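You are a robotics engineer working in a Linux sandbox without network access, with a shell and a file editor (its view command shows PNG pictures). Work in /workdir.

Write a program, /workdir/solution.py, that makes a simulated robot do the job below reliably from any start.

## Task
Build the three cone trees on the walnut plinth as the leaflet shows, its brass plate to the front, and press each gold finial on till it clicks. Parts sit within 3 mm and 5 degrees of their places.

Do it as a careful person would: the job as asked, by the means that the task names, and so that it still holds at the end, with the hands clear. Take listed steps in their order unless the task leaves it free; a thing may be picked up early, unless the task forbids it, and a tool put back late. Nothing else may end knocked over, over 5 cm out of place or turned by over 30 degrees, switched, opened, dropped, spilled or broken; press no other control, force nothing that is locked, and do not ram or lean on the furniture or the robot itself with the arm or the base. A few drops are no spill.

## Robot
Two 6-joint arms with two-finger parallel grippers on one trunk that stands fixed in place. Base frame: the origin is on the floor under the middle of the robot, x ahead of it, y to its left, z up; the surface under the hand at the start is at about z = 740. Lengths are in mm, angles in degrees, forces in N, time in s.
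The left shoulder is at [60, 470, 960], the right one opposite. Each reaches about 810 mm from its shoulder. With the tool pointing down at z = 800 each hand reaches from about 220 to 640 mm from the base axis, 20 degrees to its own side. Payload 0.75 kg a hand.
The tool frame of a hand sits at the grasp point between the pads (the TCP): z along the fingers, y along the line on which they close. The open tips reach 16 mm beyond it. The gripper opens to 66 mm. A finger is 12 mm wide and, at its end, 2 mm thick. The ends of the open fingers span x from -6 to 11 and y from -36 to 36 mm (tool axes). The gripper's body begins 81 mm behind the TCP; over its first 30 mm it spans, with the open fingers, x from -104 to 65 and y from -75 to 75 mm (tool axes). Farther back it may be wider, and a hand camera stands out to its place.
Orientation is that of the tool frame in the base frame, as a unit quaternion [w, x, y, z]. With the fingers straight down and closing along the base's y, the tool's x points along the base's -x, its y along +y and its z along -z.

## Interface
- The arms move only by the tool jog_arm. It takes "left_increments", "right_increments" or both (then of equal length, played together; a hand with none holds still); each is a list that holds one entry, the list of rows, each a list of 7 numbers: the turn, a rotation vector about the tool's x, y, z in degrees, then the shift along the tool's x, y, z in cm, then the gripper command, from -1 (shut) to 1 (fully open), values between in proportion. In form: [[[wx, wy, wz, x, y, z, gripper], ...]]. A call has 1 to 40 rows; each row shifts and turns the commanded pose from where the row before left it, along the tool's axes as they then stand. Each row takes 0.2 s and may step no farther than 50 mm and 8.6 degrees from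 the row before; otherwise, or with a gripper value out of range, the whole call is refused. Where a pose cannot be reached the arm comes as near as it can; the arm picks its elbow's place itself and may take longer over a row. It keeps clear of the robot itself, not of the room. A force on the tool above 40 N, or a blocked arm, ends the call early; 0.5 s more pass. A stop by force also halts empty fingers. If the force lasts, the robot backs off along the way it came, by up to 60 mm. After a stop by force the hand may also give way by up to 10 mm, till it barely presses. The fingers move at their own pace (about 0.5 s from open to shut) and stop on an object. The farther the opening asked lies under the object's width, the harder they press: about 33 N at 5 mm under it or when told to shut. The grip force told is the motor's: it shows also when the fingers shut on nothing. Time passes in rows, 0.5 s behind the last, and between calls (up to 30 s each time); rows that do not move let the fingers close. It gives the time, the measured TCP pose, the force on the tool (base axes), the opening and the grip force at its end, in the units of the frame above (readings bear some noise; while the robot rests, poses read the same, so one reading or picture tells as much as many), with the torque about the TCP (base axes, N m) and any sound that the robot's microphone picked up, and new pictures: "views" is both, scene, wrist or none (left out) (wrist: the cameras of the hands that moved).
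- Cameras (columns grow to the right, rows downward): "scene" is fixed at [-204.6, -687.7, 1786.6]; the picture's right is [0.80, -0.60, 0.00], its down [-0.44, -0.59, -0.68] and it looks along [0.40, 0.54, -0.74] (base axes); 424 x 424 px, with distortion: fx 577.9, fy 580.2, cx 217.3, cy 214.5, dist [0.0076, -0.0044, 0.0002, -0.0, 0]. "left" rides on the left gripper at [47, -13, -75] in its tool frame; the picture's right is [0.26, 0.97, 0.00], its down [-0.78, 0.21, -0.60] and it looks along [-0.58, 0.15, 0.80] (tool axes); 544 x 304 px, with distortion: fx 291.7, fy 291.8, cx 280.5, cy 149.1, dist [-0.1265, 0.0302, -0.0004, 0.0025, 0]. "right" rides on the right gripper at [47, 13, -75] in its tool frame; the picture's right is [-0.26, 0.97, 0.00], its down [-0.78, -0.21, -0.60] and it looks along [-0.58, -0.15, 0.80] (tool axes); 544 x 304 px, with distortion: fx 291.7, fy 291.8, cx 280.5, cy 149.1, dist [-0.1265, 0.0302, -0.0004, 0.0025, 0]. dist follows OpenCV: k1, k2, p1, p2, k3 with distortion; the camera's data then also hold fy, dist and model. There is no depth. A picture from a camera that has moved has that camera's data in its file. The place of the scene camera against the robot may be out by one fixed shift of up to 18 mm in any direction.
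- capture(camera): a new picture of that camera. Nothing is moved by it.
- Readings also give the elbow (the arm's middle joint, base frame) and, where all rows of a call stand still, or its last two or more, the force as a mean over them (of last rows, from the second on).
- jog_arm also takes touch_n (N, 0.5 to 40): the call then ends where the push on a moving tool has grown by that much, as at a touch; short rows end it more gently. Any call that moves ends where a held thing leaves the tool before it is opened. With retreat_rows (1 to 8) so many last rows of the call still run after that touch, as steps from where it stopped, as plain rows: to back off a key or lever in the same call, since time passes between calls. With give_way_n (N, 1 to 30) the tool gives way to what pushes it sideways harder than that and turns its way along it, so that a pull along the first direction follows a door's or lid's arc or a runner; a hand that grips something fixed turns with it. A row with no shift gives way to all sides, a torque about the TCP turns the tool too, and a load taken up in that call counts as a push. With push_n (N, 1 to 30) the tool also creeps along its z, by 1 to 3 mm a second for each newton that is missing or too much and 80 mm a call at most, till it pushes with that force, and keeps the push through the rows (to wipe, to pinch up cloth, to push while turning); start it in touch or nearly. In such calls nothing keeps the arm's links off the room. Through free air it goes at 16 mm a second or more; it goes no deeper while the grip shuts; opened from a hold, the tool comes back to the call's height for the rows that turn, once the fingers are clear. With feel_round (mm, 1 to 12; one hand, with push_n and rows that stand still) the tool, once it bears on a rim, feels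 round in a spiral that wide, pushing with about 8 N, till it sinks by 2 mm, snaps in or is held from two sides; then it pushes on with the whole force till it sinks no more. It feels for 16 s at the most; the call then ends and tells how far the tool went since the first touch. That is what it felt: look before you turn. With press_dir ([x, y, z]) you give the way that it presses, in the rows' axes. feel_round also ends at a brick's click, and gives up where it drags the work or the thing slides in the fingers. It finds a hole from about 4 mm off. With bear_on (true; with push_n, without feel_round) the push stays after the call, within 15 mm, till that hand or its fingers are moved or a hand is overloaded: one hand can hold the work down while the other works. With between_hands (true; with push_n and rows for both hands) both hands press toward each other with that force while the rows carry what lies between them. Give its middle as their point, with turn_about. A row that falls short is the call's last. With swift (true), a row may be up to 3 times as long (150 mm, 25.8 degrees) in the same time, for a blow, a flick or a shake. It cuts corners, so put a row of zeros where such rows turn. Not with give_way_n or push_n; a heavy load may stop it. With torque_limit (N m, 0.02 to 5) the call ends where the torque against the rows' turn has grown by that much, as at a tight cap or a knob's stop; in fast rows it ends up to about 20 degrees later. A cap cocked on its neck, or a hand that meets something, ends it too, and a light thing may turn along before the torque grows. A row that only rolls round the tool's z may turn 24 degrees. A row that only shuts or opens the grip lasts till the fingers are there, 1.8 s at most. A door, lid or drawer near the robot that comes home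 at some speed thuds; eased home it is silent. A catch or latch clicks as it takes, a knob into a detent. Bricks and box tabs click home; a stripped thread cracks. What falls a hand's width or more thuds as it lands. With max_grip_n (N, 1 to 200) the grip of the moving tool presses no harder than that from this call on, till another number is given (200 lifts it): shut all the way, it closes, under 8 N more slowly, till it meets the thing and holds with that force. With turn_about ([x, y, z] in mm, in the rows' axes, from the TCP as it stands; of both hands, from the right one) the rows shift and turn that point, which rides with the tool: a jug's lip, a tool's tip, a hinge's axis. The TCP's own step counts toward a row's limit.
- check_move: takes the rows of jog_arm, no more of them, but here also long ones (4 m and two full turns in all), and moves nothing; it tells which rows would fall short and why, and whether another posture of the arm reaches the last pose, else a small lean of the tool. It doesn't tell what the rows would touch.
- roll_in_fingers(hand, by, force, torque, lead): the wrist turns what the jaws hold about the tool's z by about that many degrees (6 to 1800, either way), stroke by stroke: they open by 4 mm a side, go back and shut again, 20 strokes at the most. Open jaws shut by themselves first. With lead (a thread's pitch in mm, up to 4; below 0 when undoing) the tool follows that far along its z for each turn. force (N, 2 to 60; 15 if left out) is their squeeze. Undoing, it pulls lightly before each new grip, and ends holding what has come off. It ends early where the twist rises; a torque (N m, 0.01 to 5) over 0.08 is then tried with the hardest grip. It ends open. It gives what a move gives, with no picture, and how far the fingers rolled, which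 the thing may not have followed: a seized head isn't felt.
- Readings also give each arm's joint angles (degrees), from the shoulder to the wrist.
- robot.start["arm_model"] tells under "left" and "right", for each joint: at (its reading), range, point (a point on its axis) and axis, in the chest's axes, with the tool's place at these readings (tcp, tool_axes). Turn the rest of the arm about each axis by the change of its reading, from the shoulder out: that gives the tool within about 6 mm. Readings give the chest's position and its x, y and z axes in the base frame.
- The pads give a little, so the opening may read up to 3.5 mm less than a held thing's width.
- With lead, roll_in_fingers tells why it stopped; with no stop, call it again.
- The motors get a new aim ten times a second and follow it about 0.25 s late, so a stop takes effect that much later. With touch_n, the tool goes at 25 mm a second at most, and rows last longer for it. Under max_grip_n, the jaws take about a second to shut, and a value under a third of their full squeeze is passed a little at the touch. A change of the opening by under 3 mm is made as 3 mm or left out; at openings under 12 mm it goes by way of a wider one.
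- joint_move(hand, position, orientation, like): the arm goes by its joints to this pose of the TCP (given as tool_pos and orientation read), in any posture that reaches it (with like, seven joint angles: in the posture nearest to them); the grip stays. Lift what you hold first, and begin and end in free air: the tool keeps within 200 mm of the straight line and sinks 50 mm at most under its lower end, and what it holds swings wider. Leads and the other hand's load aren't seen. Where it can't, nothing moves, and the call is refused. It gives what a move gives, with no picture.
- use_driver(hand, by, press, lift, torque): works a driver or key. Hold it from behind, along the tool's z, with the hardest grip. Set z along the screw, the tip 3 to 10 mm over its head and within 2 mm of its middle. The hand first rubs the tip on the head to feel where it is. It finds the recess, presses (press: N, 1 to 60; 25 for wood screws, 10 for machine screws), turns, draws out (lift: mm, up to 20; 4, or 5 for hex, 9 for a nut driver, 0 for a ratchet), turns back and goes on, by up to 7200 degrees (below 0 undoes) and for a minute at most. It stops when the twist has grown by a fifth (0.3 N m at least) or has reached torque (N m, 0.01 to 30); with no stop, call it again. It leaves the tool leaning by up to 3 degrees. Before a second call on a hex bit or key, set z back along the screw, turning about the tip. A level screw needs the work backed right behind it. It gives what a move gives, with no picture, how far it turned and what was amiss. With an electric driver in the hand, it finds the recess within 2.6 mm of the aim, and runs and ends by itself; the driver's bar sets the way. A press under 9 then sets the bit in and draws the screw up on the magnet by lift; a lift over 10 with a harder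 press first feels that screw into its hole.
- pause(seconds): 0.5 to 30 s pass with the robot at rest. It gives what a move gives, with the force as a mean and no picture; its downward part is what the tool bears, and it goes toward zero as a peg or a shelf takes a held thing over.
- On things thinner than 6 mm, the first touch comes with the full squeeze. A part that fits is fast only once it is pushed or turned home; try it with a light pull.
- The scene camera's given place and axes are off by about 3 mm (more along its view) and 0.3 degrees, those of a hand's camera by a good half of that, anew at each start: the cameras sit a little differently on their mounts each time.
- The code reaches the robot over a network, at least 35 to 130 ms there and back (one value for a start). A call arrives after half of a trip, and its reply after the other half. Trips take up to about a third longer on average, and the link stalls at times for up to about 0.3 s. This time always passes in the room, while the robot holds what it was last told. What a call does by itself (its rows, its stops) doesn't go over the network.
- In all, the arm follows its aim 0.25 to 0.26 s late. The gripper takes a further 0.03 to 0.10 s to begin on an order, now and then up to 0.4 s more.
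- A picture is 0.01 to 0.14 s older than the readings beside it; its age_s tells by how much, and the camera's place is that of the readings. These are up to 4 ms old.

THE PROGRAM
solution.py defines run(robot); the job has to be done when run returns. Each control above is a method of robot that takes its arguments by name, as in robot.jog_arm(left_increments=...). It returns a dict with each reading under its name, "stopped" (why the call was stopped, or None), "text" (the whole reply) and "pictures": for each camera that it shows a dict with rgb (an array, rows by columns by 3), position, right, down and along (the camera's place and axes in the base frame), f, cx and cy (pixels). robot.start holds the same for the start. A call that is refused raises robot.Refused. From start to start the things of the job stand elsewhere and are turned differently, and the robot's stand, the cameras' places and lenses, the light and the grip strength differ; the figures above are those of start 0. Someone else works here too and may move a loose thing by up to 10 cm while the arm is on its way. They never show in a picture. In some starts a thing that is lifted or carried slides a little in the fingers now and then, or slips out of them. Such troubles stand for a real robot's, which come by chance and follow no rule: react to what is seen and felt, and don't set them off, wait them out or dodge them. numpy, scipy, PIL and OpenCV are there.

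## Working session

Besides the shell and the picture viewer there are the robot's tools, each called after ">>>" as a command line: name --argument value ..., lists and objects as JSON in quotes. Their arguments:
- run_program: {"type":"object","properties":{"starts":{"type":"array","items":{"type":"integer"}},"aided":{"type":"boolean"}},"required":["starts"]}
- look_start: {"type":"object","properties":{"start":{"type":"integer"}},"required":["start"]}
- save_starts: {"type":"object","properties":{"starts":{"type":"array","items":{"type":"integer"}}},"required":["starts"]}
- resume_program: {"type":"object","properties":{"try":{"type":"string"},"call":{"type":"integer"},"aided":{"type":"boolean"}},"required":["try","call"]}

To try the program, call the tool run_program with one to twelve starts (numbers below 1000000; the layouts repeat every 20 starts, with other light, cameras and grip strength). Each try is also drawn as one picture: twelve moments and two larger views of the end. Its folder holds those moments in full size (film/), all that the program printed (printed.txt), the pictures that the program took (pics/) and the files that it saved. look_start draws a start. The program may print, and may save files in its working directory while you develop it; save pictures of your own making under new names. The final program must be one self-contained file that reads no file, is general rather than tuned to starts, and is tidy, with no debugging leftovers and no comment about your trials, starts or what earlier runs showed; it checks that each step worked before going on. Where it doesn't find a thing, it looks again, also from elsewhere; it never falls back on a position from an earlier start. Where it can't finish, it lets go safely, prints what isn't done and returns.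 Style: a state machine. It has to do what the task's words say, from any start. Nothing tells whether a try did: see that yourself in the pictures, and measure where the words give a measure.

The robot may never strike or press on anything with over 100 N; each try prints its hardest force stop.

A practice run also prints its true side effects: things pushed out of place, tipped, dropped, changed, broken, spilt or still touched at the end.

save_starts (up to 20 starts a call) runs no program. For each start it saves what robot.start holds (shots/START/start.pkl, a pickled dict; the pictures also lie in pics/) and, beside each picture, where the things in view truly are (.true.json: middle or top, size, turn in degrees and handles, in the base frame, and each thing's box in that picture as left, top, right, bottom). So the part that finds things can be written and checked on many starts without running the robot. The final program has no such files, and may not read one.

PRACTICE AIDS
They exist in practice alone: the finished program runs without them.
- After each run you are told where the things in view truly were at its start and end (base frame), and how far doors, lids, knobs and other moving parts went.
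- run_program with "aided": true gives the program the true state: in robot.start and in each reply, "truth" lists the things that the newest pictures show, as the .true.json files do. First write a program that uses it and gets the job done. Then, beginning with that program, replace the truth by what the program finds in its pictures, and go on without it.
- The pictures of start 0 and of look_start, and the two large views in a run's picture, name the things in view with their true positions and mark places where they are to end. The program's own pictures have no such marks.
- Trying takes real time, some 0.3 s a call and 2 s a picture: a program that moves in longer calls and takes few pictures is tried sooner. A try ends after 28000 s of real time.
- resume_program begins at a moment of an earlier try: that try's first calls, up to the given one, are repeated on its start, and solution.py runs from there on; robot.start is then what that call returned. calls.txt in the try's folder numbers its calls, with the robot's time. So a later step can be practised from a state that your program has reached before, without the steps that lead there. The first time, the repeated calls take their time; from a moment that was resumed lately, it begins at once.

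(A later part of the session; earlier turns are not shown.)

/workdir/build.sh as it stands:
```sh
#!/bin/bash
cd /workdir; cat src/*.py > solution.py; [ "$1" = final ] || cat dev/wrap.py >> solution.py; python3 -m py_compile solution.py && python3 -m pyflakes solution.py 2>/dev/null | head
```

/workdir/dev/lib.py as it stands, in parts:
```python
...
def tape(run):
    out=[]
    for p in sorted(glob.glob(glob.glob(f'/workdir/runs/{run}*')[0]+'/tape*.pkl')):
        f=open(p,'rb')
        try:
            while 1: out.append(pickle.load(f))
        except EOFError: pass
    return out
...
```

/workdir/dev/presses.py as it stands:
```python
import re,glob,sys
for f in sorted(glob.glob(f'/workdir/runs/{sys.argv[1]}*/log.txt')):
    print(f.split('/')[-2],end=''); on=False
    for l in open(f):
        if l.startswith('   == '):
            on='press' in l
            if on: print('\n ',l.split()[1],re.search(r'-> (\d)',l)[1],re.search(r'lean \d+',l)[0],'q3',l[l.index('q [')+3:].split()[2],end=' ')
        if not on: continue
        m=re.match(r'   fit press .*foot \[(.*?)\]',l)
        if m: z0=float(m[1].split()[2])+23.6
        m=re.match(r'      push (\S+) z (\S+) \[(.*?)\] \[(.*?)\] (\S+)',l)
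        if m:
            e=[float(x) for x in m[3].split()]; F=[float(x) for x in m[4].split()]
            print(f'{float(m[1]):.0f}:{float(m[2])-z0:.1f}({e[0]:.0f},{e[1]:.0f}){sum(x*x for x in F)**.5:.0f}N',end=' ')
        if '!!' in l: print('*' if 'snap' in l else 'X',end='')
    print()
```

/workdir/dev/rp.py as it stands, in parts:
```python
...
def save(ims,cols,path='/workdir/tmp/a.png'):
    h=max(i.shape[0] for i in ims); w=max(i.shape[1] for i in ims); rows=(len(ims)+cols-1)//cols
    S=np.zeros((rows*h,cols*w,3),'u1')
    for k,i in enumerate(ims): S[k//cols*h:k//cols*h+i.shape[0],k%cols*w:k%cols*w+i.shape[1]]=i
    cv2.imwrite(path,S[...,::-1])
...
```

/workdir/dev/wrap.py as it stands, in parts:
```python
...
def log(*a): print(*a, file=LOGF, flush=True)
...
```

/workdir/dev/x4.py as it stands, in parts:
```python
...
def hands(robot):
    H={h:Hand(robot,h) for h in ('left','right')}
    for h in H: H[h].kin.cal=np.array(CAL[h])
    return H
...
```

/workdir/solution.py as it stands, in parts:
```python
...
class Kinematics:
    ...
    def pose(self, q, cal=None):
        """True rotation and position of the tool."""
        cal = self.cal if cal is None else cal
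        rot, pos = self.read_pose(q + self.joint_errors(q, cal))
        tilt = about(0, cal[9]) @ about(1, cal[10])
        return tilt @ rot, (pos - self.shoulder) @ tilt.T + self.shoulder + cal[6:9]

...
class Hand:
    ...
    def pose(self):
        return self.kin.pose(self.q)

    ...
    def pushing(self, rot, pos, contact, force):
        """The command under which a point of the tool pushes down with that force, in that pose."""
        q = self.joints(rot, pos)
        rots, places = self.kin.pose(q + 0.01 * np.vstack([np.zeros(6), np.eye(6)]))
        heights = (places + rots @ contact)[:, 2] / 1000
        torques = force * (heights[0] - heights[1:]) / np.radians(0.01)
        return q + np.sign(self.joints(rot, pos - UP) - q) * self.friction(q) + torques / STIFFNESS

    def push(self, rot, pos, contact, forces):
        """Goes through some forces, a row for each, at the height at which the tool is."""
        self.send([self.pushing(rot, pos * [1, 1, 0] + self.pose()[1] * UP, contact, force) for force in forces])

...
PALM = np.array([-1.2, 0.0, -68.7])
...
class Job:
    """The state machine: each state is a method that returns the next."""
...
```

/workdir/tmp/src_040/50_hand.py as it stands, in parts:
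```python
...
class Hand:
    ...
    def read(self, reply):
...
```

View /workdir/runs/040_start214/film.png

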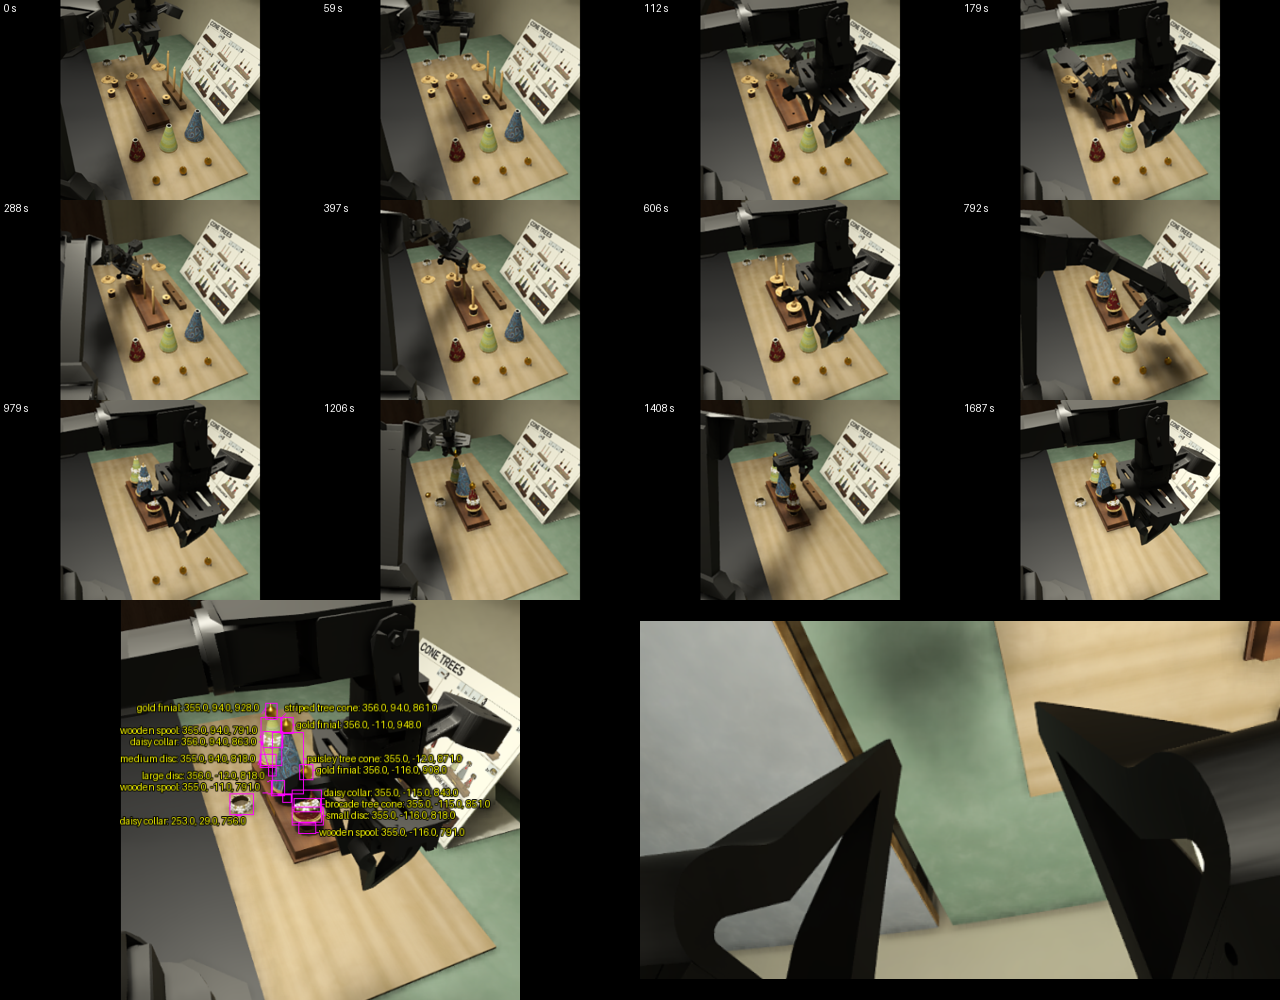

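```bash
cd /workdir; ls runs | sed -n '/^03[2-7]/p' | tr '\n' ' '; echo; for s in 214; do awk '$2>1000 && $2<1215 {printf "%s:%s%s(%.1f) ", $1,$2,substr($4,1,1),$2-p} {p=$2}' runs/040_start$s/calls.txt; echo; done; ls runs/040_start214/pics | tail -20; ls runs/040_start214/pics | wc -l; cat dev/expP.py | head -60
```

```text
032_start106 033_start106 034_start100 034_start106 035_start106 036_start100 036_start114 037_start100 037_start109 037_start111 037_start114 
735:1000.4j(1.9) 736:1000.4c(0.0) 737:1004.9j(4.5) 738:1005.0c(0.1) 739:1005.9j(0.9) 740:1006.8j(0.9) 741:1007.6j(0.8) 742:1008.4j(0.8) 743:1009.2j(0.8) 744:1010.0j(0.8) 745:1010.8j(0.8) 746:1011.8j(1.0) 747:1013.6j(1.8) 748:1015.6j(2.0) 749:1015.8c(0.2) 750:1019.2j(3.4) 751:1021.2j(2.0) 752:1021.3c(0.1) 753:1023.2j(1.9) 754:1024.0j(0.8) 755:1024.8j(0.8) 756:1025.6j(0.8) 757:1026.7j(1.1) 758:1028.3j(1.6) 759:1029.5j(1.2) 760:1030.7j(1.2) 761:1032.5j(1.8) 762:1037.5j(5.0) 763:1039.4j(1.9) 764:1039.5c(0.1) 765:1042.1j(2.6) 766:1042.2c(0.1) 767:1045.8j(3.6) 768:1046.0c(0.2) 769:1050.2j(4.2) 770:1050.3c(0.1) 771:1052.9j(2.6) 772:1053.0c(0.1) 773:1055.0j(2.0) 774:1055.1c(0.1) 775:1057.3j(2.2) 776:1057.4c(0.1) 777:1060.2j(2.8) 778:1060.3c(0.1) 779:1063.0j(2.7) 780:1063.1c(0.1) 781:1066.7j(3.6) 782:1066.8c(0.1) 783:1069.5j(2.7) 784:1069.5c(0.0) 785:1074.4j(4.9) 786:1076.2j(1.8) 787:1076.3c(0.1) 788:1078.9j(2.6) 789:1079.0c(0.1) 790:1082.7j(3.7) 791:1082.8c(0.1) 792:1087.0j(4.2) 793:1087.1c(0.1) 794:1089.8j(2.7) 795:1090.0c(0.2) 796:1091.8j(1.8) 797:1091.9c(0.1) 798:1094.3j(2.4) 799:1094.4c(0.1) 800:1097.1j(2.7) 801:1097.2c(0.1) 802:1099.8j(2.6) 803:1099.9c(0.1) 804:1103.5j(3.6) 805:1103.6c(0.1) 806:1106.1j(2.5) 807:1106.2c(0.1) 808:1111.0j(4.8) 809:1121.4j(10.4) 810:1121.5c(0.1) 811:1123.9j(2.4) 812:1124.0c(0.1) 813:1128.1j(4.1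) 814:1129.3j(1.2) 815:1129.4c(0.1) 816:1130.9j(1.5) 817:1131.9j(1.0) 818:1132.7j(0.8) 819:1133.5j(0.8) 820:1135.3j(1.8) 821:1137.1j(1.8) 822:1137.2c(0.1) 823:1141.1j(3.9) 824:1141.2c(0.1) 825:1142.1j(0.9) 826:1142.9j(0.8) 827:1143.7j(0.8) 828:1144.5j(0.8) 829:1145.3j(0.8) 830:1146.2j(0.9) 831:1147.0j(0.8) 832:1148.0j(1.0) 833:1149.8j(1.8) 834:1151.8j(2.0) 835:1151.9c(0.1) 836:1155.1j(3.2) 837:1157.2j(2.1) 838:1157.2c(0.0) 839:1159.3j(2.1) 840:1160.1j(0.8) 841:1160.9j(0.8) 842:1161.7j(0.8) 843:1162.7j(1.0) 844:1164.5j(1.8) 845:1166.3j(1.8) 846:1167.3j(1.0) 847:1168.7j(1.4) 848:1171.0j(2.3) 849:1171.1c(0.1) 850:1176.3j(5.2) 851:1176.5c(0.2) 852:1179.1j(2.6) 853:1179.2c(0.1) 854:1184.5j(5.3) 855:1185.7j(1.2) 856:1185.8c(0.1) 857:1187.2j(1.4) 858:1188.2j(1.0) 859:1189.0j(0.8) 860:1189.8j(0.8) 861:1191.7j(1.9) 862:1193.5j(1.8) 863:1193.5c(0.0) 864:1198.8j(5.3) 865:1199.0c(0.2) 866:1199.8j(0.8) 867:1200.7j(0.9) 868:1201.5j(0.8) 869:1202.4j(0.9) 870:1203.5j(1.1) 871:1204.5j(1.0) 872:1205.6j(1.1) 873:1206.6j(1.0) 874:1207.4j(0.8) 875:1208.2j(0.8) 876:1209.0j(0.8) 877:1210.0j(1.0) 878:1211.0j(1.0) 879:1212.2j(1.2) 880:1214.4j(2.2) 
953_left.json
953_left.png
955_left.json
955_left.png
957_left.json
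957_left.png
960_left.json
960_left.png
969_left.json
969_left.png
971_left.json
971_left.png
982_left.json
982_left.png
986_right.json
986_right.png
996_right.json
996_right.png
999_left.json
999_left.png
512
PALM[0] = 4.0
def aim(hand, rot, pos, contact, force):
    q = hand.joints(rot, pos)
    rots, places = hand.kin.pose(q + 0.01 * np.vstack([np.zeros(6), np.eye(6)]))
    heights = (places + rots @ contact)[:, 2] / 1000
    return q + np.sign(hand.joints(rot, pos - UP) - q) * hand.friction(q) + force * (heights[0] - heights[1:]) / np.radians(0.01) / STIFFNESS
def real_run(robot):
    job = Job(robot)
    job.__dict__.update(thaw(zlib.decompress(base64.b64decode(RESUME[1])))); robot.n = RESUME[0]
    for h in job.hands: h.read(robot.start) if h.name + '_opening' in robot.start else None; h.look()
    job.choose()
    move = job.move; hand, finial, rot = move.hand, move.part, move.rot; eye = job.other(hand)
    job.park(eye)
    job.go(hand, hand.joints(rot, press_pose(finial, rot) - PRESS_STAND_OFF * rot[:, 2])); hand.set_opening(66)
    finial.pose, support = fit_pose(FINIAL, finial.pose, [hand.look()], (2.5, 2.5, 1, 1, 1, 0), BALL)
    place = press_pose(finial, rot); contact = PALM
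    for above, x in ((10, 3), (6, 3), (3, 3), (0, 2), (0, -1)): hand.slide(rot, place + above * UP + x * rot[:, 0])
    pos = place - rot[:, 0]
    def wiggle(force):
        p = pos * [1, 1, 0] + hand.pose()[1] * UP
        hand.send([aim(hand, rot, p, contact, f) for f in (force - 2, force - 2, force - 2, force - 2, force, force, force, force) * 5])
    for force in np.arange(2, 30, 2):
        hand.push(rot, pos * [1, 1, 0] + hand.pose()[1] * UP, contact, force)
        for k in range(3):
            if force >= 6 and not hand.clicked: wiggle(force)
        if hand.clicked: break
    for force in (10, 14, 18):
        hand.push(rot, pos * [1, 1, 0] + hand.pose()[1] * UP, contact, force); wiggle(force)
```

```bash
cd /workdir; for s in 208 204; do echo == $s; awk '$2>1040 && $2<1330 {printf "%s%s%.1f ", ($4=="capture"?"\n"$1":"$2:""),substr($4,1,1),$2-p} {p=$2}' runs/040_start$s/calls.txt | awk 'NF>7'; echo; done; cat resume.sh; tail -5 runs/033_start106/log.txt | cut -c1-200; grep -c push runs/03[235]_start106/log.txt; grep "!!" runs/03[235]_start106/log.txt | cut -c1-200
```

```text
== 208
j1.0 j1.1 j1.0 j0.9 j0.9 j1.0 j0.9 j1.2 j0.7 j0.7 j0.8 j0.7 j0.8 j0.7 j0.7 j1.4 j1.9 
840:1090.2c0.0 j0.8 j0.8 j0.7 j0.7 j0.8 j0.9 j0.8 j0.7 j0.9 j1.4 j1.9 
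856:1111.3c0.0 j1.8 j0.7 j0.8 j0.7 j0.9 j1.8 j0.9 j1.1 j2.2 
883:1150.1c0.0 j0.8 j0.8 j0.7 j0.7 j1.0 j0.7 j0.7 j0.8 j0.9 j1.3 j2.0 
898:1165.2c0.1 j1.7 j0.8 j0.7 j0.8 j0.9 j1.2 j1.1 j1.1 j1.8 j4.9 j1.8 

== 204
795:1054.6c0.1 j0.8 j0.8 j0.7 j0.8 j0.7 j0.8 j0.8 j0.7 j0.8 j1.3 j2.0 
811:1076.1c0.0 j2.0 j0.8 j0.7 j0.8 j0.9 j1.8 j1.1 j1.3 j2.0 
838:1116.3c0.0 j0.9 j0.7 j0.8 j0.7 j0.8 j0.7 j1.0 j1.3 j2.0 
851:1130.0c0.1 j1.8 j0.7 j0.8 j0.7 j1.0 j1.8 j1.3 j1.2 j1.1 j1.8 j4.8 j1.8 
920:1247.9c0.0 j1.4 j1.0 j0.7 j0.8 j0.7 j0.8 j1.7 j2.0 
931:1264.4c0.1 j0.8 j0.8 j0.8 j0.8 j0.7 j1.0 j1.3 j2.0 
944:1284.4c0.0 j1.8 j0.9 j0.7 j0.8 j0.9 j1.8 j1.8 j0.9 j1.4 j2.2 

#!/bin/bash
# resume.sh RUN CALL : builds a solution.py that goes on from that run's state at that call
cd /workdir; ./build.sh
python3 -c "
import glob,zlib,base64
d=open(glob.glob('runs/$1*/state_$2.pkl')[0],'rb').read()
open('solution.py','a').write('RESUME = ($2, %r)\n'%base64.b64encode(zlib.compress(d)))"
      push 4 z 934.1 [-2.5 -1.5 -0.3] [ 4.5 -3.3 13.2] 65.9
CYCLE 9
      push 8 z 934.0 [-2.7 -1.5 -0.1] [ 7.3 -8.1 17.8] 65.9
CYCLE 9
      push 4 z 934.4 [-3.1 -0.7  0.4] [ 2.1 -2.2 11.2] 65.9
runs/032_start106/log.txt:0
runs/033_start106/log.txt:107
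runs/035_start106/log.txt:8
runs/033_start106/log.txt:      !! 840 None ['heard: snap']
runs/035_start106/log.txt:      !! 848 None ['heard: snap']
```

```bash
cd /workdir; cp solution.py tmp/final_040.py; cat > dev/expS.py <<'E'
def show(robot, cam='scene'):
    r = robot.capture(camera=cam)
    log('   truth', [(t['name'].split()[-1], t['centre'], t['tilt']) for t in r['truth'] if abs(t['centre'][1] - Y) < 45 or t['tilt'] > 10])
def real_run(robot):
    global Y
    job = Job(robot); hand = job.hands[1]
    rot, pos = hand.pose(); Y = (pos + rot @ PALM)[1]
    log(hand.q, pos, rot, robot.start['text'])
    hand.lead = hand.pushing(rot, pos, PALM, 2) - hand.q
    for force in (11, 11, 11):
        try: hand.push(rot, pos, PALM, force * np.array([0.35, 0.7, 1, 1, 0.4, 0]))
        except Trouble as t: print(t); show(robot); break
        print(hand.heard); show(robot)
E
./build.sh; cat dev/expS.py >> solution.py
```

```text
(no output)
```

>>> resume_program --try "040_start214" --call 757 --aided true

```text
start 214: the program ran to its end; ended at 1033 s after 6 calls; force stops 0; side effects: tr bead0 is still touched; picture: runs/041_start214/film.png
truly, at the start (base frame, mm): medium rod middle [490.0, -80.0, 832.0], turned -90.0 degrees; wooden spool middle [230.0, 90.0, 763.0], turned -90.0 degrees; medium disc middle [240.0, 235.0, 756.0], turned -90.0 degrees; striped tree cone middle [355.0, -265.0, 796.0], turned -90.0 degrees; daisy collar middle [499.0, 374.0, 756.0], turned 83.0 degrees; long rod middle [490.0, 60.0, 842.0], turned -90.0 degrees; wooden spool middle [440.0, -43.0, 763.0], turned 93.0 degrees; large disc middle [521.0, 257.0, 756.0], turned -129.0 degrees; paisley tree cone middle [463.0, -256.0, 806.0], turned 1.0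 degrees; daisy collar middle [362.0, 423.0, 756.0], turned 155.0 degrees; short rod middle [490.0, -10.0, 822.0], turned -90.0 degrees; wooden spool middle [260.0, 161.0, 763.0], turned -28.0 degrees; small disc middle [359.0, 219.0, 756.0], turned 95.0 degrees; brocade tree cone middle [240.0, -265.0, 786.0], turned 50.0 degrees; daisy collar middle [267.0, 401.0, 756.0], turned 120.0 degrees; gold finial middle [445.0, -380.0, 761.0], turned -90.0 degrees
truly, at the end (base frame, mm): wooden spool middle [356.0, -11.0, 791.0], turned 169.0 degrees; medium disc middle [355.0, 93.0, 818.0], turned 45.0 degrees; striped tree cone middle [355.0, 92.0, 861.0], turned -144.0 degrees; daisy collar middle [358.0, -9.0, 883.0], turned 33.0 degrees; long rod middle [357.0, -10.0, 848.0], turned -98.0 degrees; wooden spool middle [355.0, -116.0, 791.0], turned -27.0 degrees; large disc middle [356.0, -10.0, 818.0], turned 165.0 degrees; paisley tree cone middle [358.0, -10.0, 871.0], turned 7.0 degrees; daisy collar middle [355.0, 92.0, 863.0], turned 20.0 degrees; short rod middle [355.0, -116.0, 828.0], turned -79.0 degrees; wooden spool middle [356.0, 94.0, 791.0], turned -80.0 degrees; small disc middle [356.0, -117.0, 818.0], turned 35.0 degrees; brocade tree cone middle [356.0, -116.0, 851.0], turned 4.0 degrees; daisy collar middle [356.0, -116.0, 843.0], turned -24.0 degrees; gold finial middle [360.0, -8.0, 948.0], turned -90.0 degrees; gold finial middle [355.0, -380.0, 761.0], turned -90.0 degrees

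heard: snap

built None calls 6 cpu 1 MB 101
```

```bash
cd /workdir; cut -c1-420 runs/041_start214/log.txt; cat runs/041_start214/calls.txt | tail -8
```

```text
[ 56.2  42.5  58.9   4.1  76.7 -58.3] [353.2  -7.7 882.3] [[ 0.4 -0.9 -0. ]
 [-0.9 -0.4  0.1]
 [-0.1  0.  -1. ]] t: 1026.7
left_tool_pos: [281.1, 470.9, 1071.9]
left_orientation: [-0.001, 0.041, 0.999, -0.035]
left_force: [6.1, -0.3, 2.6]
left_torque: [-0.04, -0.25, 0.01]
left_opening: 65.7
left_grasp_force: 0.1
left_joint angles: [-3.8, -25.8, 0.0, 112.9, 4.0, 93.5, -8.3]
left_elbow: [-17.0, 465.0, 1256.0]
right_tool_pos: [353.1, -7.5, 882.3]
right_orientation: [-0.017, 0.836, -0.547, -0.035]
right_force: [-6.1, -9.2, 2.3]
right_torque: [0.22, -0.17, -0.02]
right_opening: 65.7
right_grasp_force: 0.1
right_joint angles: [56.2, 42.5, 0.0, 59.0, 4.0, 76.6, -58.3]
right_elbow: [196.9, -265.1, 1140.8]
right joints allow a turn about the tool's z of: [230.0, -110.0]
chest position: [-0.0, -0.0, 960.1]
chest axes: [[1.0, 0.0, 0.0], [0.0, 1.0, 0.0], [0.0, 0.0, 1.0]]
      push 11.0 z 950.2 [-0.9  1.5 -0.7] [3.8 6.6 8.7] 65.7
   truth [('spool', [356.0, -10.0, 791.0], 2), ('collar', [360.0, -9.0, 883.0], 2), ('rod', [359.0, -9.0, 847.0], 3), ('disc', [357.0, -10.0, 818.0], 2), ('cone', [359.0, -10.0, 871.0], 2), ('finial', [363.0, -7.0, 948.0], 3)]
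      !! 3 None ['heard: snap']
      push 11.0 z 949.8 [-2.1  0.2 -1.1] [-6.6 -9.6  1.4] 65.7
   truth [('spool', [356.0, -11.0, 791.0], 0), ('collar', [358.0, -10.0, 883.0], 1), ('rod', [358.0, -10.0, 848.0], 2), ('disc', [356.0, -10.0, 818.0], 1), ('cone', [358.0, -10.0, 871.0], 1), ('finial', [360.0, -9.0, 947.0], 2)]
      push 11.0 z 949.7 [-1.8  1.4 -1.2] [ -7.8 -11.9   0.1] 65.7
   truth [('spool', [356.0, -11.0, 791.0], 0), ('collar', [358.0, -9.0, 883.0], 1), ('rod', [357.0, -9.0, 848.0], 2), ('disc', [356.0, -10.0, 818.0], 1), ('cone', [358.0, -10.0, 871.0], 1), ('finial', [360.0, -8.0, 948.0], 2)]
756 1025.6 s jog_arm
757 1026.7 s jog_arm
758 1028.6 s jog_arm
759 1028.7 s capture
760 1030.5 s jog_arm
761 1030.6 s capture
762 1032.5 s jog_arm
763 1032.6 s capture
```

```bash
cd /workdir; ls -l --time-style=full-iso runs/040_*/film.png runs/040_start200/solution.py runs/039_*/film.png runs/039_start101/solution.py runs/041*/film.png tmp/plate4_16.png | awk '{print $6,$7,$9}'; nproc; uptime; free -m
```

```text
1970-01-01 00:00:00.000000000 runs/039_start101/film.png
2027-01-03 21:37:53.538199453 runs/039_start101/solution.py
1970-01-01 00:00:00.000000000 runs/039_start103/film.png
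1970-01-01 00:00:00.000000000 runs/039_start105/film.png
1970-01-01 00:00:00.000000000 runs/039_start112/film.png
1970-01-01 00:00:00.000000000 runs/039_start115/film.png
1970-01-01 00:00:00.000000000 runs/039_start117/film.png
1970-01-01 00:00:00.000000000 runs/039_start118/film.png
1970-01-01 00:00:00.000000000 runs/039_start119/film.png
1970-01-01 00:00:00.000000000 runs/040_start200/film.png
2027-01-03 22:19:14.750521916 runs/040_start200/solution.py
1970-01-01 00:00:00.000000000 runs/040_start202/film.png
1970-01-01 00:00:00.000000000 runs/040_start204/film.png
1970-01-01 00:00:00.000000000 runs/040_start206/film.png
1970-01-01 00:00:00.000000000 runs/040_start208/film.png
1970-01-01 00:00:00.000000000 runs/040_start210/film.png
1970-01-01 00:00:00.000000000 runs/040_start212/film.png
1970-01-01 00:00:00.000000000 runs/040_start214/film.png
1970-01-01 00:00:00.000000000 runs/040_start216/film.png
1970-01-01 00:00:00.000000000 runs/040_start218/film.png
1970-01-01 00:00:00.000000000 runs/041_start214/film.png
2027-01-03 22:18:46.232011303 tmp/plate4_16.png
2
 02:26:02 up  5:33,  0 users,  load average: 0.00, 0.00, 0.00
               total        used        free      shared  buff/cache   available
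Mem:            3984         306        3734          13         135        3678
Swap:              0           0           0
```

```bash
cd /workdir; python3 - <<'E'
from PIL import Image
import glob,numpy as np
def get(run,n):
    f=glob.glob(f'runs/{run}/pics/{n:03d}_*.png'); return np.array(Image.open(f[0]).convert('RGB')) if f else np.zeros((304,544,3),'u1')
A=np.vstack([np.hstack([get('040_start214',n) for n in (738,749,752)]),np.hstack([get('040_start208',n) for n in (883,895,898)]),np.hstack([get('040_start204',n) for n in (838,848,851)])])
Image.fromarray(A).save('tmp/a.png')
E
```

```text
(no output)
```

View /workdir/tmp/a.png

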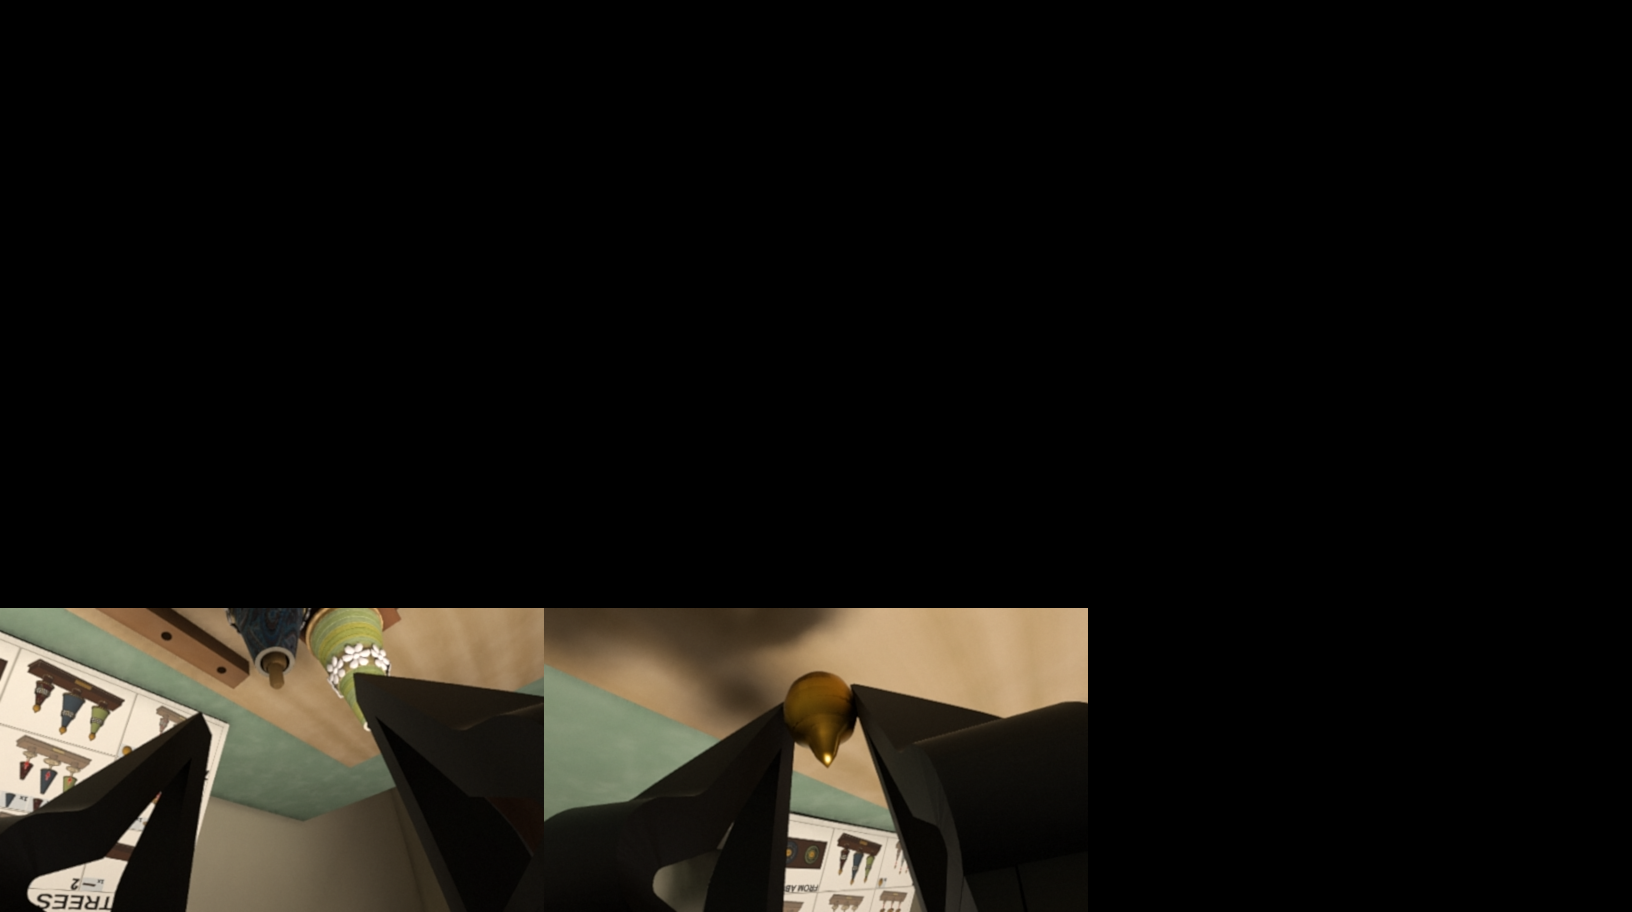

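```bash
cd /workdir; ls -l --time-style=full-iso runs/040_*/printed.txt runs/039_*/printed.txt runs/039_*/log.txt | awk '{print $6,substr($7,1,8),$9}'; cat > dev/pics.py <<'E'
import glob,json,numpy as np
from PIL import Image
def pic_files(run):
    caps=[int(l.split()[0]) for l in open(f'/workdir/runs/{run}/calls.txt') if 'capture' in l]
    fs=sorted((f for f in glob.glob(f'/workdir/runs/{run}/pics/*.png') if not f.split('/')[-1].startswith('000')),key=lambda f:int(f.split('/')[-1].split('_')[0]))
    return dict(zip(caps,fs)),len(caps),len(fs)
def get(run,n): return np.array(Image.open(pic_files(run)[0][n]).convert('RGB'))
E
python3 - <<'E'
exec(open('dev/pics.py').read())
for s in (214,208,204,210,212):
    d,a,b=pic_files(f'040_start{s}'); print(s,a,b,list(d.items())[-1])
A=np.vstack([np.hstack([get('040_start214',n) for n in (738,749,752)]),np.hstack([get('040_start208',n) for n in (883,895,898)]),np.hstack([get('040_start204',n) for n in (838,848,851)])])
Image.fromarray(A).save('tmp/a.png')
E
cat runs/040_start214/pics/999_left.json
```

```text
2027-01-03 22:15:15 runs/039_start101/log.txt
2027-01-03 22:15:15 runs/039_start101/printed.txt
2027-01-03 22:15:31 runs/039_start103/log.txt
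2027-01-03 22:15:31 runs/039_start103/printed.txt
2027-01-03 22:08:53 runs/039_start105/log.txt
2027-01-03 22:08:53 runs/039_start105/printed.txt
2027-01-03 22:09:07 runs/039_start112/log.txt
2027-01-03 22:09:07 runs/039_start112/printed.txt
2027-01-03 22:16:24 runs/039_start115/log.txt
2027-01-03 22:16:24 runs/039_start115/printed.txt
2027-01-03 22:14:00 runs/039_start117/log.txt
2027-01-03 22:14:00 runs/039_start117/printed.txt
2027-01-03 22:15:59 runs/039_start118/log.txt
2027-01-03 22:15:59 runs/039_start118/printed.txt
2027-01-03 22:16:11 runs/039_start119/log.txt
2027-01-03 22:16:11 runs/039_start119/printed.txt
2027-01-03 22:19:15 runs/040_start200/printed.txt
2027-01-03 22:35:03 runs/040_start202/printed.txt
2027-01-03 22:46:17 runs/040_start204/printed.txt
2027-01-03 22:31:26 runs/040_start206/printed.txt
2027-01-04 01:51:43 runs/040_start208/printed.txt
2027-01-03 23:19:55 runs/040_start210/printed.txt
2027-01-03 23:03:10 runs/040_start212/printed.txt
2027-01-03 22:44:11 runs/040_start214/printed.txt
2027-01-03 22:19:39 runs/040_start216/printed.txt
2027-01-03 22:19:15 runs/040_start218/printed.txt
214 253 253 (1172, '/workdir/runs/040_start214/pics/1235_right.png')
208 543 543 (1746, '/workdir/runs/040_start208/pics/1818_right.png')
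204 251 251 (1079, '/workdir/runs/040_start204/pics/1141_right.png')
210 563 563 (1830, '/workdir/runs/040_start210/pics/1905_right.png')
212 566 566 (1933, '/workdir/runs/040_start212/pics/2006_right.png')
{"position": [206.2, 464.2, 1124.1], "right": [-0.0098, 0.9991, -0.0424], "down": [0.8995, 0.0274, 0.436], "along": [0.4367, -0.034, -0.899], "f": 291.7, "cx": 280.5, "cy": 149.1, "fy": 291.8, "dist": [-0.1265, 0.0302, -0.0004, 0.0025, 0], "model": "radial", "age_s": 0.04}
```

View /workdir/tmp/a.png

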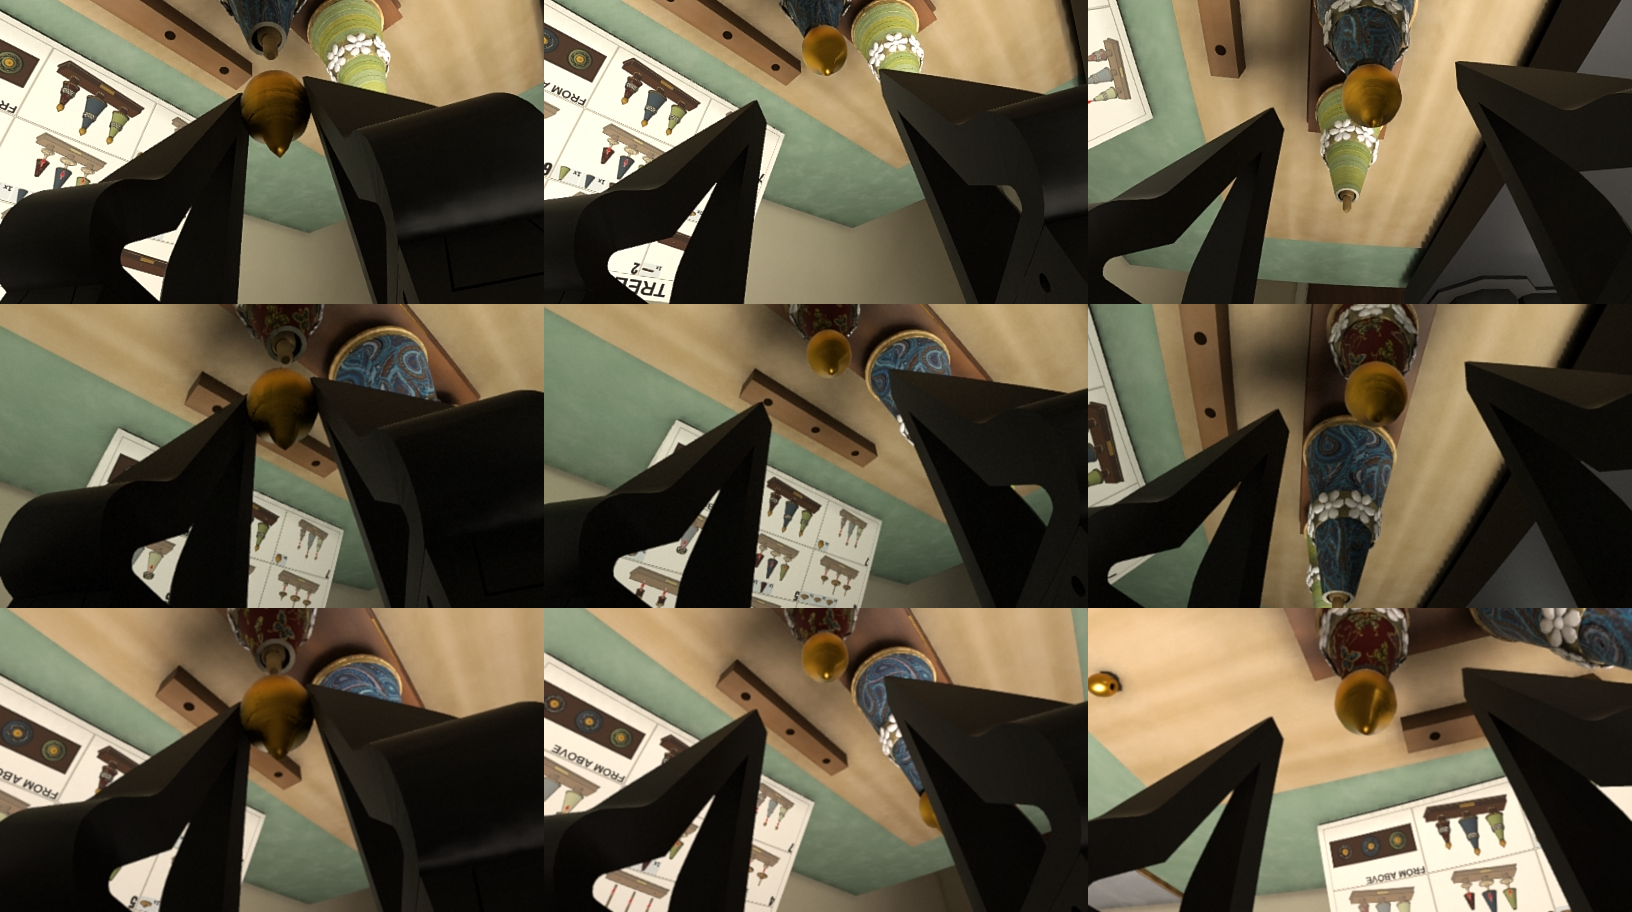

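```bash
cd /workdir; n=$(grep -n "thud" runs/031_start106/log.txt | head -1 | cut -d: -f1); sed -n "$((n-14)),$((n+12))p" runs/031_start106/log.txt | cut -c1-250; echo ...; grep -n "!!" runs/031_start106/log.txt | cut -c1-250; n=$(grep -n "thud" runs/031_start106/log.txt | tail -1 | cut -d: -f1); sed -n "$((n-16)),$((n+6))p" runs/031_start106/log.txt | cut -c1-250; echo; n=$(grep -n "thud" runs/031_start100/log.txt | head -1 | cut -d: -f1); sed -n "$((n-12)),$((n+8))p" runs/031_start100/log.txt | cut -c1-250; grep -l thud runs/*/log.txt
```

```text
[822 t1060 c72] release
[825 t1064 c72] inspect
   fit see_placed d [1.1 0.3 1.5] foot [412.9 100.6 914.6] tilt 0.4 sup 0.74 T[495.0, -380.0, 761.0] 0
   book 2 finial True 1
   book 2 finial True 1
[826 t1064 c72] choose
   == left press finial [412.9 100.6 914.6] tilt 0 -> 2 None lean 0 q [ 45.1  33.6  64.1   5.2  83.4 -32.7]
[826 t1064 c72] press
      go right 1 [ -4.4 -27.1 114.9  -0.3  94.1  -0.4] miss [-0.1 -1.7 -1.5]
      go left 2 [ 45.5  34.5  61.8   4.4  85.9 -32.3] miss [ -0.8   1.  -10.6]
   fit press d [ 0.4 -0.7  0.2] foot [413.2  99.9 914.9] tilt 0.3 sup 0.69 T[495.0, -380.0, 761.0] 0
      push 2.0 z 938.1 [-0.7 -0.3 -4.5] [ 1.2 -1.2  4.6] 65.9
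      push 4.0 z 935.4 [-0.7 -0.4 -2.7] [ 4.  -2.5 10.3] 65.9
      push 6.0 z 935.3 [-1.3 -0.4 -0. ] [ 2.  -1.6 11. ] 65.9
      !! 837 None ['heard: thud, thud']
      push 8.0 z 935.5 [-1.5 -0.2  0.1] [ 1.6 -0.8 14.8] 65.9
      !! 838 stopped in row 1 (left hand): the force on the tool passed its limit at 172 N (the readings are from after the stop); the commanded pose is now the measured one ['heard: thud']
   TROUBLE 838 the left arm stopped early: stopped in row 1 (left hand): the force on the tool passed its limit at 172 N (the readings are from after the stop); the commanded pose is now the measured one
[838 t1083 c72] recover
[841 t1087 c72] survey
      go left 2 [ -5.9 -27.2 114.6   6.7  93.5  -5.6] miss [-4.9  0.8  0.5]
      go right 1 [ -2.1 -26.1 114.4  -2.2  94.2   1.5] miss [ 3.3  0.4 -2.7]
      go left 1 [ -0.4 -27.  120.8   3.6  97.5 -10.6] miss [ 0.3  1.1 -0.1]
      go left 1 [ 23.7   3.5  86.6  13.7 110.   25.7] miss [ 1.2  1.  -0.5]
      go left 1 [ 31.4  34.1  49.2  15.2  95.9 102.2] miss [ 0.7 -1.2 -6.7]
      go left 1 [60.6  8.2 84.1 10.6 96.4 41.1] miss [-0.4 -2.  -0.8]
      go left 1 [54.5  6.6 79.6  5.3 94.8 -5.3] miss [0.3 2.7 1.4]
...
462:      !! 837 None ['heard: thud, thud']
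464:      !! 838 stopped in row 1 (left hand): the force on the tool passed its limit at 172 N (the readings are from after the stop); the commanded pose is now the measured one ['heard: thud']
534:      !! 931 None ['heard: snap']
575:      !! 974 None ['heard: snap']
[822 t1060 c72] release
[825 t1064 c72] inspect
   fit see_placed d [1.1 0.3 1.5] foot [412.9 100.6 914.6] tilt 0.4 sup 0.74 T[495.0, -380.0, 761.0] 0
   book 2 finial True 1
   book 2 finial True 1
[826 t1064 c72] choose
   == left press finial [412.9 100.6 914.6] tilt 0 -> 2 None lean 0 q [ 45.1  33.6  64.1   5.2  83.4 -32.7]
[826 t1064 c72] press
      go right 1 [ -4.4 -27.1 114.9  -0.3  94.1  -0.4] miss [-0.1 -1.7 -1.5]
      go left 2 [ 45.5  34.5  61.8   4.4  85.9 -32.3] miss [ -0.8   1.  -10.6]
   fit press d [ 0.4 -0.7  0.2] foot [413.2  99.9 914.9] tilt 0.3 sup 0.69 T[495.0, -380.0, 761.0] 0
      push 2.0 z 938.1 [-0.7 -0.3 -4.5] [ 1.2 -1.2  4.6] 65.9
      push 4.0 z 935.4 [-0.7 -0.4 -2.7] [ 4.  -2.5 10.3] 65.9
      push 6.0 z 935.3 [-1.3 -0.4 -0. ] [ 2.  -1.6 11. ] 65.9
      !! 837 None ['heard: thud, thud']
      push 8.0 z 935.5 [-1.5 -0.2  0.1] [ 1.6 -0.8 14.8] 65.9
      !! 838 stopped in row 1 (left hand): the force on the tool passed its limit at 172 N (the readings are from after the stop); the commanded pose is now the measured one ['heard: thud']
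   TROUBLE 838 the left arm stopped early: stopped in row 1 (left hand): the force on the tool passed its limit at 172 N (the readings are from after the stop); the commanded pose is now the measured one
[838 t1083 c72] recover
[841 t1087 c72] survey
      go left 2 [ -5.9 -27.2 114.6   6.7  93.5  -5.6] miss [-4.9  0.8  0.5]
      go right 1 [ -2.1 -26.1 114.4  -2.2  94.2   1.5] miss [ 3.3  0.4 -2.7]
      go left 1 [ -0.4 -27.  120.8   3.6  97.5 -10.6] miss [ 0.3  1.1 -0.1]

   book 2 finial True 1
   book 2 finial True 1
[804 t1090 c80] choose
   == left press finial [353.2  96.6 914.9] tilt 1 -> 2 None lean 1 q [ 51.4  25.4  78.    2.9  75.9 -86.7]
[804 t1090 c80] press
      go right 1 [ -5.4 -26.2 114.1   2.7  92.5  -6. ] miss [-0.7 -1.3 -1.6]
      go left 1 [ 51.5  26.1  75.7   2.3  78.4 -86.2] miss [ 3.2  0.9 -8.5]
   fit press d [-2.  -1.4 -0.1] foot [351.2  95.3 914.9] tilt 0.6 sup 0.83 T[354.0, 94.0, 929.0] 0
      push 2.0 z 939.0 [-0.8  0.6 -3.1] [ 2.6 -1.7  3.8] 66.0
      push 4.0 z 935.3 [-1.5  0.9 -3.7] [ 1.2 -0.3  8.8] 66.0
      push 6.0 z 934.8 [-1.5  0.2 -0.5] [ 2.4 -1.7 11.4] 66.0
      push 8.0 z 934.5 [-1.9 -0.2 -0.3] [-1.8  1.4 14.7] 66.0
      !! 816 None ['heard: thud']
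      push 10.0 z 934.2 [-2.  -0.1 -0.4] [-1.4  0.1 14.2] 66.0
      push 12.0 z 934.5 [-2.8 -1.   0.2] [ 0.  -0.5 18.8] 66.0
      !! 818 None ['heard: snap']
      push 14.0 z 933.2 [-2.2 -0.2 -1.3] [ 0.3 -1.6 17.2] 66.0
[821 t1117 c80] inspect
   fit see_placed d [-3.7 -4.1  0.7] foot [348.4  92.1 914.1] tilt 0.3 sup 0.78 T[351.0, 91.0, 928.0] 2
   book 2 finial True 1
   book 2 finial True 1
runs/006_start0/log.txt
runs/008_start0/log.txt
runs/009_start0/log.txt
runs/023_start44/log.txt
runs/023_start45/log.txt
runs/024_start43/log.txt
runs/024_start48/log.txt
runs/024_start52/log.txt
runs/025_start41/log.txt
runs/025_start42/log.txt
runs/025_start43/log.txt
runs/025_start44/log.txt
runs/025_start45/log.txt
runs/025_start48/log.txt
runs/025_start52/log.txt
runs/025_start56/log.txt
runs/026_start45/log.txt
runs/031_start100/log.txt
runs/031_start106/log.txt
```

```bash
cd /workdir; for f in runs/02[346]_*/log.txt; do awk -v f=$f '/^\[/{st=$0} /==/{mv=$0} /thud|passed its limit/{print f, substr(mv,1,40), st, substr($0,1,120), ($0~/thud/?"THUD":"")}' $f; done | cut -c1-260 | head -30; python3 dev/presses.py 039 | cut -c1-200 | head -60; python3 - <<'E'
exec(open('/workdir/dev/rp.py').read())
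T=tape('041_start214')
for x in T[1:]:
    if x[0]=='capture': print([t for t in x[2]['truth'] if 'long rod' in t['name']]); print([(t['name'].split()[-1],t['turn']) for t in x[2]['truth'] if abs(t['centre'][1]+10)<20])
E
```

```text
runs/023_start44/log.txt    == right finial [ 396.9 -315.5  746.  [1087 t1592 c94] mate       !! 1121 stopped in row 1 (right hand): the force on the tool passed its limit at 200 N (the readings are from afte THUD
runs/023_start44/log.txt    == right finial [ 396.9 -315.5  746.  [1087 t1592 c94] mate    TROUBLE 1121 the right arm stopped early: stopped in row 1 (right hand): the force on the tool passed its limit at 20 
runs/023_start45/log.txt    == right brocade cone [ 270.5 -220.7  [711 t1048 c73] survey       !! 712 stopped in row 11 (right hand): the held thing left the tool; the commanded pose is now the measured one [' THUD
runs/024_start43/log.txt    == right striped cone [ 461.  -263.5  [616 t744 c29] mate       !! 617 stopped in row 32 (right hand): the held thing left the tool; the commanded pose is now the measured one [' THUD
runs/024_start48/log.txt    == right press finial [353.7 -14.4 93 [988 t1301 c54] press       !! 996 None ['heard: thud'] THUD
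runs/024_start48/log.txt    == right press finial [353.7 -14.4 93 [988 t1301 c54] press       !! 997 None ['heard: thud'] THUD
runs/024_start50/log.txt    == left press finial [404.1 145.2 914 [1318 t1997 c108] press       !! 1343 stopped in row 1 (left hand): the force on the tool passed its limit at 40 N (the readings are from after  
runs/024_start50/log.txt    == left press finial [404.1 145.2 914 [1318 t1997 c108] press    TROUBLE 1343 the left arm stopped early: stopped in row 1 (left hand): the force on the tool passed its limit at 40 N 
runs/024_start52/log.txt    == right striped cone [ 351.8 -263.2  [711 t865 c35] mate       !! 712 stopped in row 20 (right hand): the held thing left the tool; the commanded pose is now the measured one [' THUD
runs/024_start56/log.txt    == right press finial [361.8 -64.9 89 [1842 t2615 c134] press       !! 1865 stopped in row 1 (right hand): the force on the tool passed its limit at 40 N (the readings are from after 
runs/024_start56/log.txt    == right press finial [361.8 -64.9 89 [1842 t2615 c134] press    TROUBLE 1865 the right arm stopped early: stopped in row 1 (right hand): the force on the tool passed its limit at 40 
runs/026_start45/log.txt    == left collar [264.8 413.6 745.9] ti [937 t1422 c140] recover       !! 939 None ['heard: thud'] THUD
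runs/026_start45/log.txt    == left collar [251.5 477.1 746. ] ti [1150 t1810 c193] recover       !! 1152 None ['heard: thud'] THUD
039_start101
  right 0 lean 6 q3 93. 2:-5.7(1,-1)4N *11:-6.7(0,-2)4N 
  right 2 lean 20 q3 54. 2:-2.5(-0,-1)14N 11:-2.6(2,-2)8N *17:-3.7(1,-2)14N 
  right 1 lean 1 q3 63.6 2:-5.9(1,-1)4N 11:-6.5(1,-1)10N *17:-7.4(1,-2)9N 
039_start103
  right 1 lean 21 q3 42.5 2:-3.4(-0,-0)6N 11:-3.6(-0,-1)8N *17:-4.5(0,-2)16N 
  left 2 lean 5 q3 56.3 2:-5.1(-1,0)10N 11:-5.6(-2,-0)9N *17:-6.0(-2,-1)12N 
  right 0 lean 1 q3 56.5 2:-5.1(1,-1)6N 11:-5.8(1,-1)9N *17:-6.6(-0,-2)8N 
039_start105
  left 1 lean 2 q3 56.8 2:-4.7(-0,-0)10N 11:-4.9(0,0)12N *17:-5.7(-0,1)11N 
  left 2 lean 5 q3 91.7 2:-5.1(-0,2)6N *11:-5.9(1,2)5N 
  right 0 lean 0 q3 69.8 2:-5.8(0,-1)5N 11:-6.4(2,-2)12N *17:-7.1(1,-2)12N 
039_start112
  right 0 lean 0 q3 84.1 2:-4.6(1,-1)3N *11:-6.0(0,-1)4N 
  right 1 lean 5 q3 49.2 2:-5.0(-1,-0)7N *11:-6.4(-2,-0)8N 
  left 2 lean 1 q3 77.2 2:-5.9(-1,0)2N 11:-6.6(-1,-0)11N *17:-7.9(-2,-0)10N 
039_start115
  left 1 lean 6 q3 49.7 2:-6.9(-1,-2)10N *11:-7.9(-2,-2)5N 
  right 0 lean 1 q3 59. 2:-6.0(1,0)12N *11:-6.6(0,-2)14N 
  left 2 lean 2 q3 78.5 2:-6.3(-1,-0)9N 11:-6.8(-1,-1)10N *17:-7.4(-1,-1)9N 
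039_start117
  right 0 lean 0 q3 84.6 2:-5.8(-0,0)11N *11:-7.0(-1,-1)10N 
  right 1 lean 5 q3 52. 2:-6.1(-1,0)6N *11:-7.4(-1,-0)12N 
  left 2 lean 4 q3 80.4 2:-6.2(-2,-0)4N *11:-8.1(-3,0)4N 
039_start118
  right 2 lean 21 q3 64. 2:-3.5(0,0)6N *11:-4.8(-4,1)5N 
  right 0 lean 1 q3 94.7 2:-4.7(0,0)7N 11:-5.4(-1,1)13N 17:-5.2(-1,2)13N *22:-6.1(-2,2)10N 
  right 1 lean 1 q3 68.3 2:-4.6(-1,0)6N *11:-5.7(-2,0)9N 
039_start119
  right 0 lean 0 q3 82.7 2:-5.4(0,-1)7N 11:-5.5(1,-2)8N *17:-6.6(1,-2)8N 
  left 2 lean 5 q3 57.1 2:-5.5(2,2)10N *11:-6.0(-0,3)15N 
  right 1 lean 1 q3 47.3 2:-5.7(0,-1)5N *11:-7.2(0,-1)18N 
[{'name': 'long rod', 'centre': [359.0, -9.0, 847.0], 'size': [10.0, 10.0, 192.0], 'yaw': -101.0, 'tilt': 3, 'foot_top_z': [751.0, 943.0]}]Traceback (most recent call last):
  File "<stdin>", line 4, in <module>
KeyError: 'turn'
```

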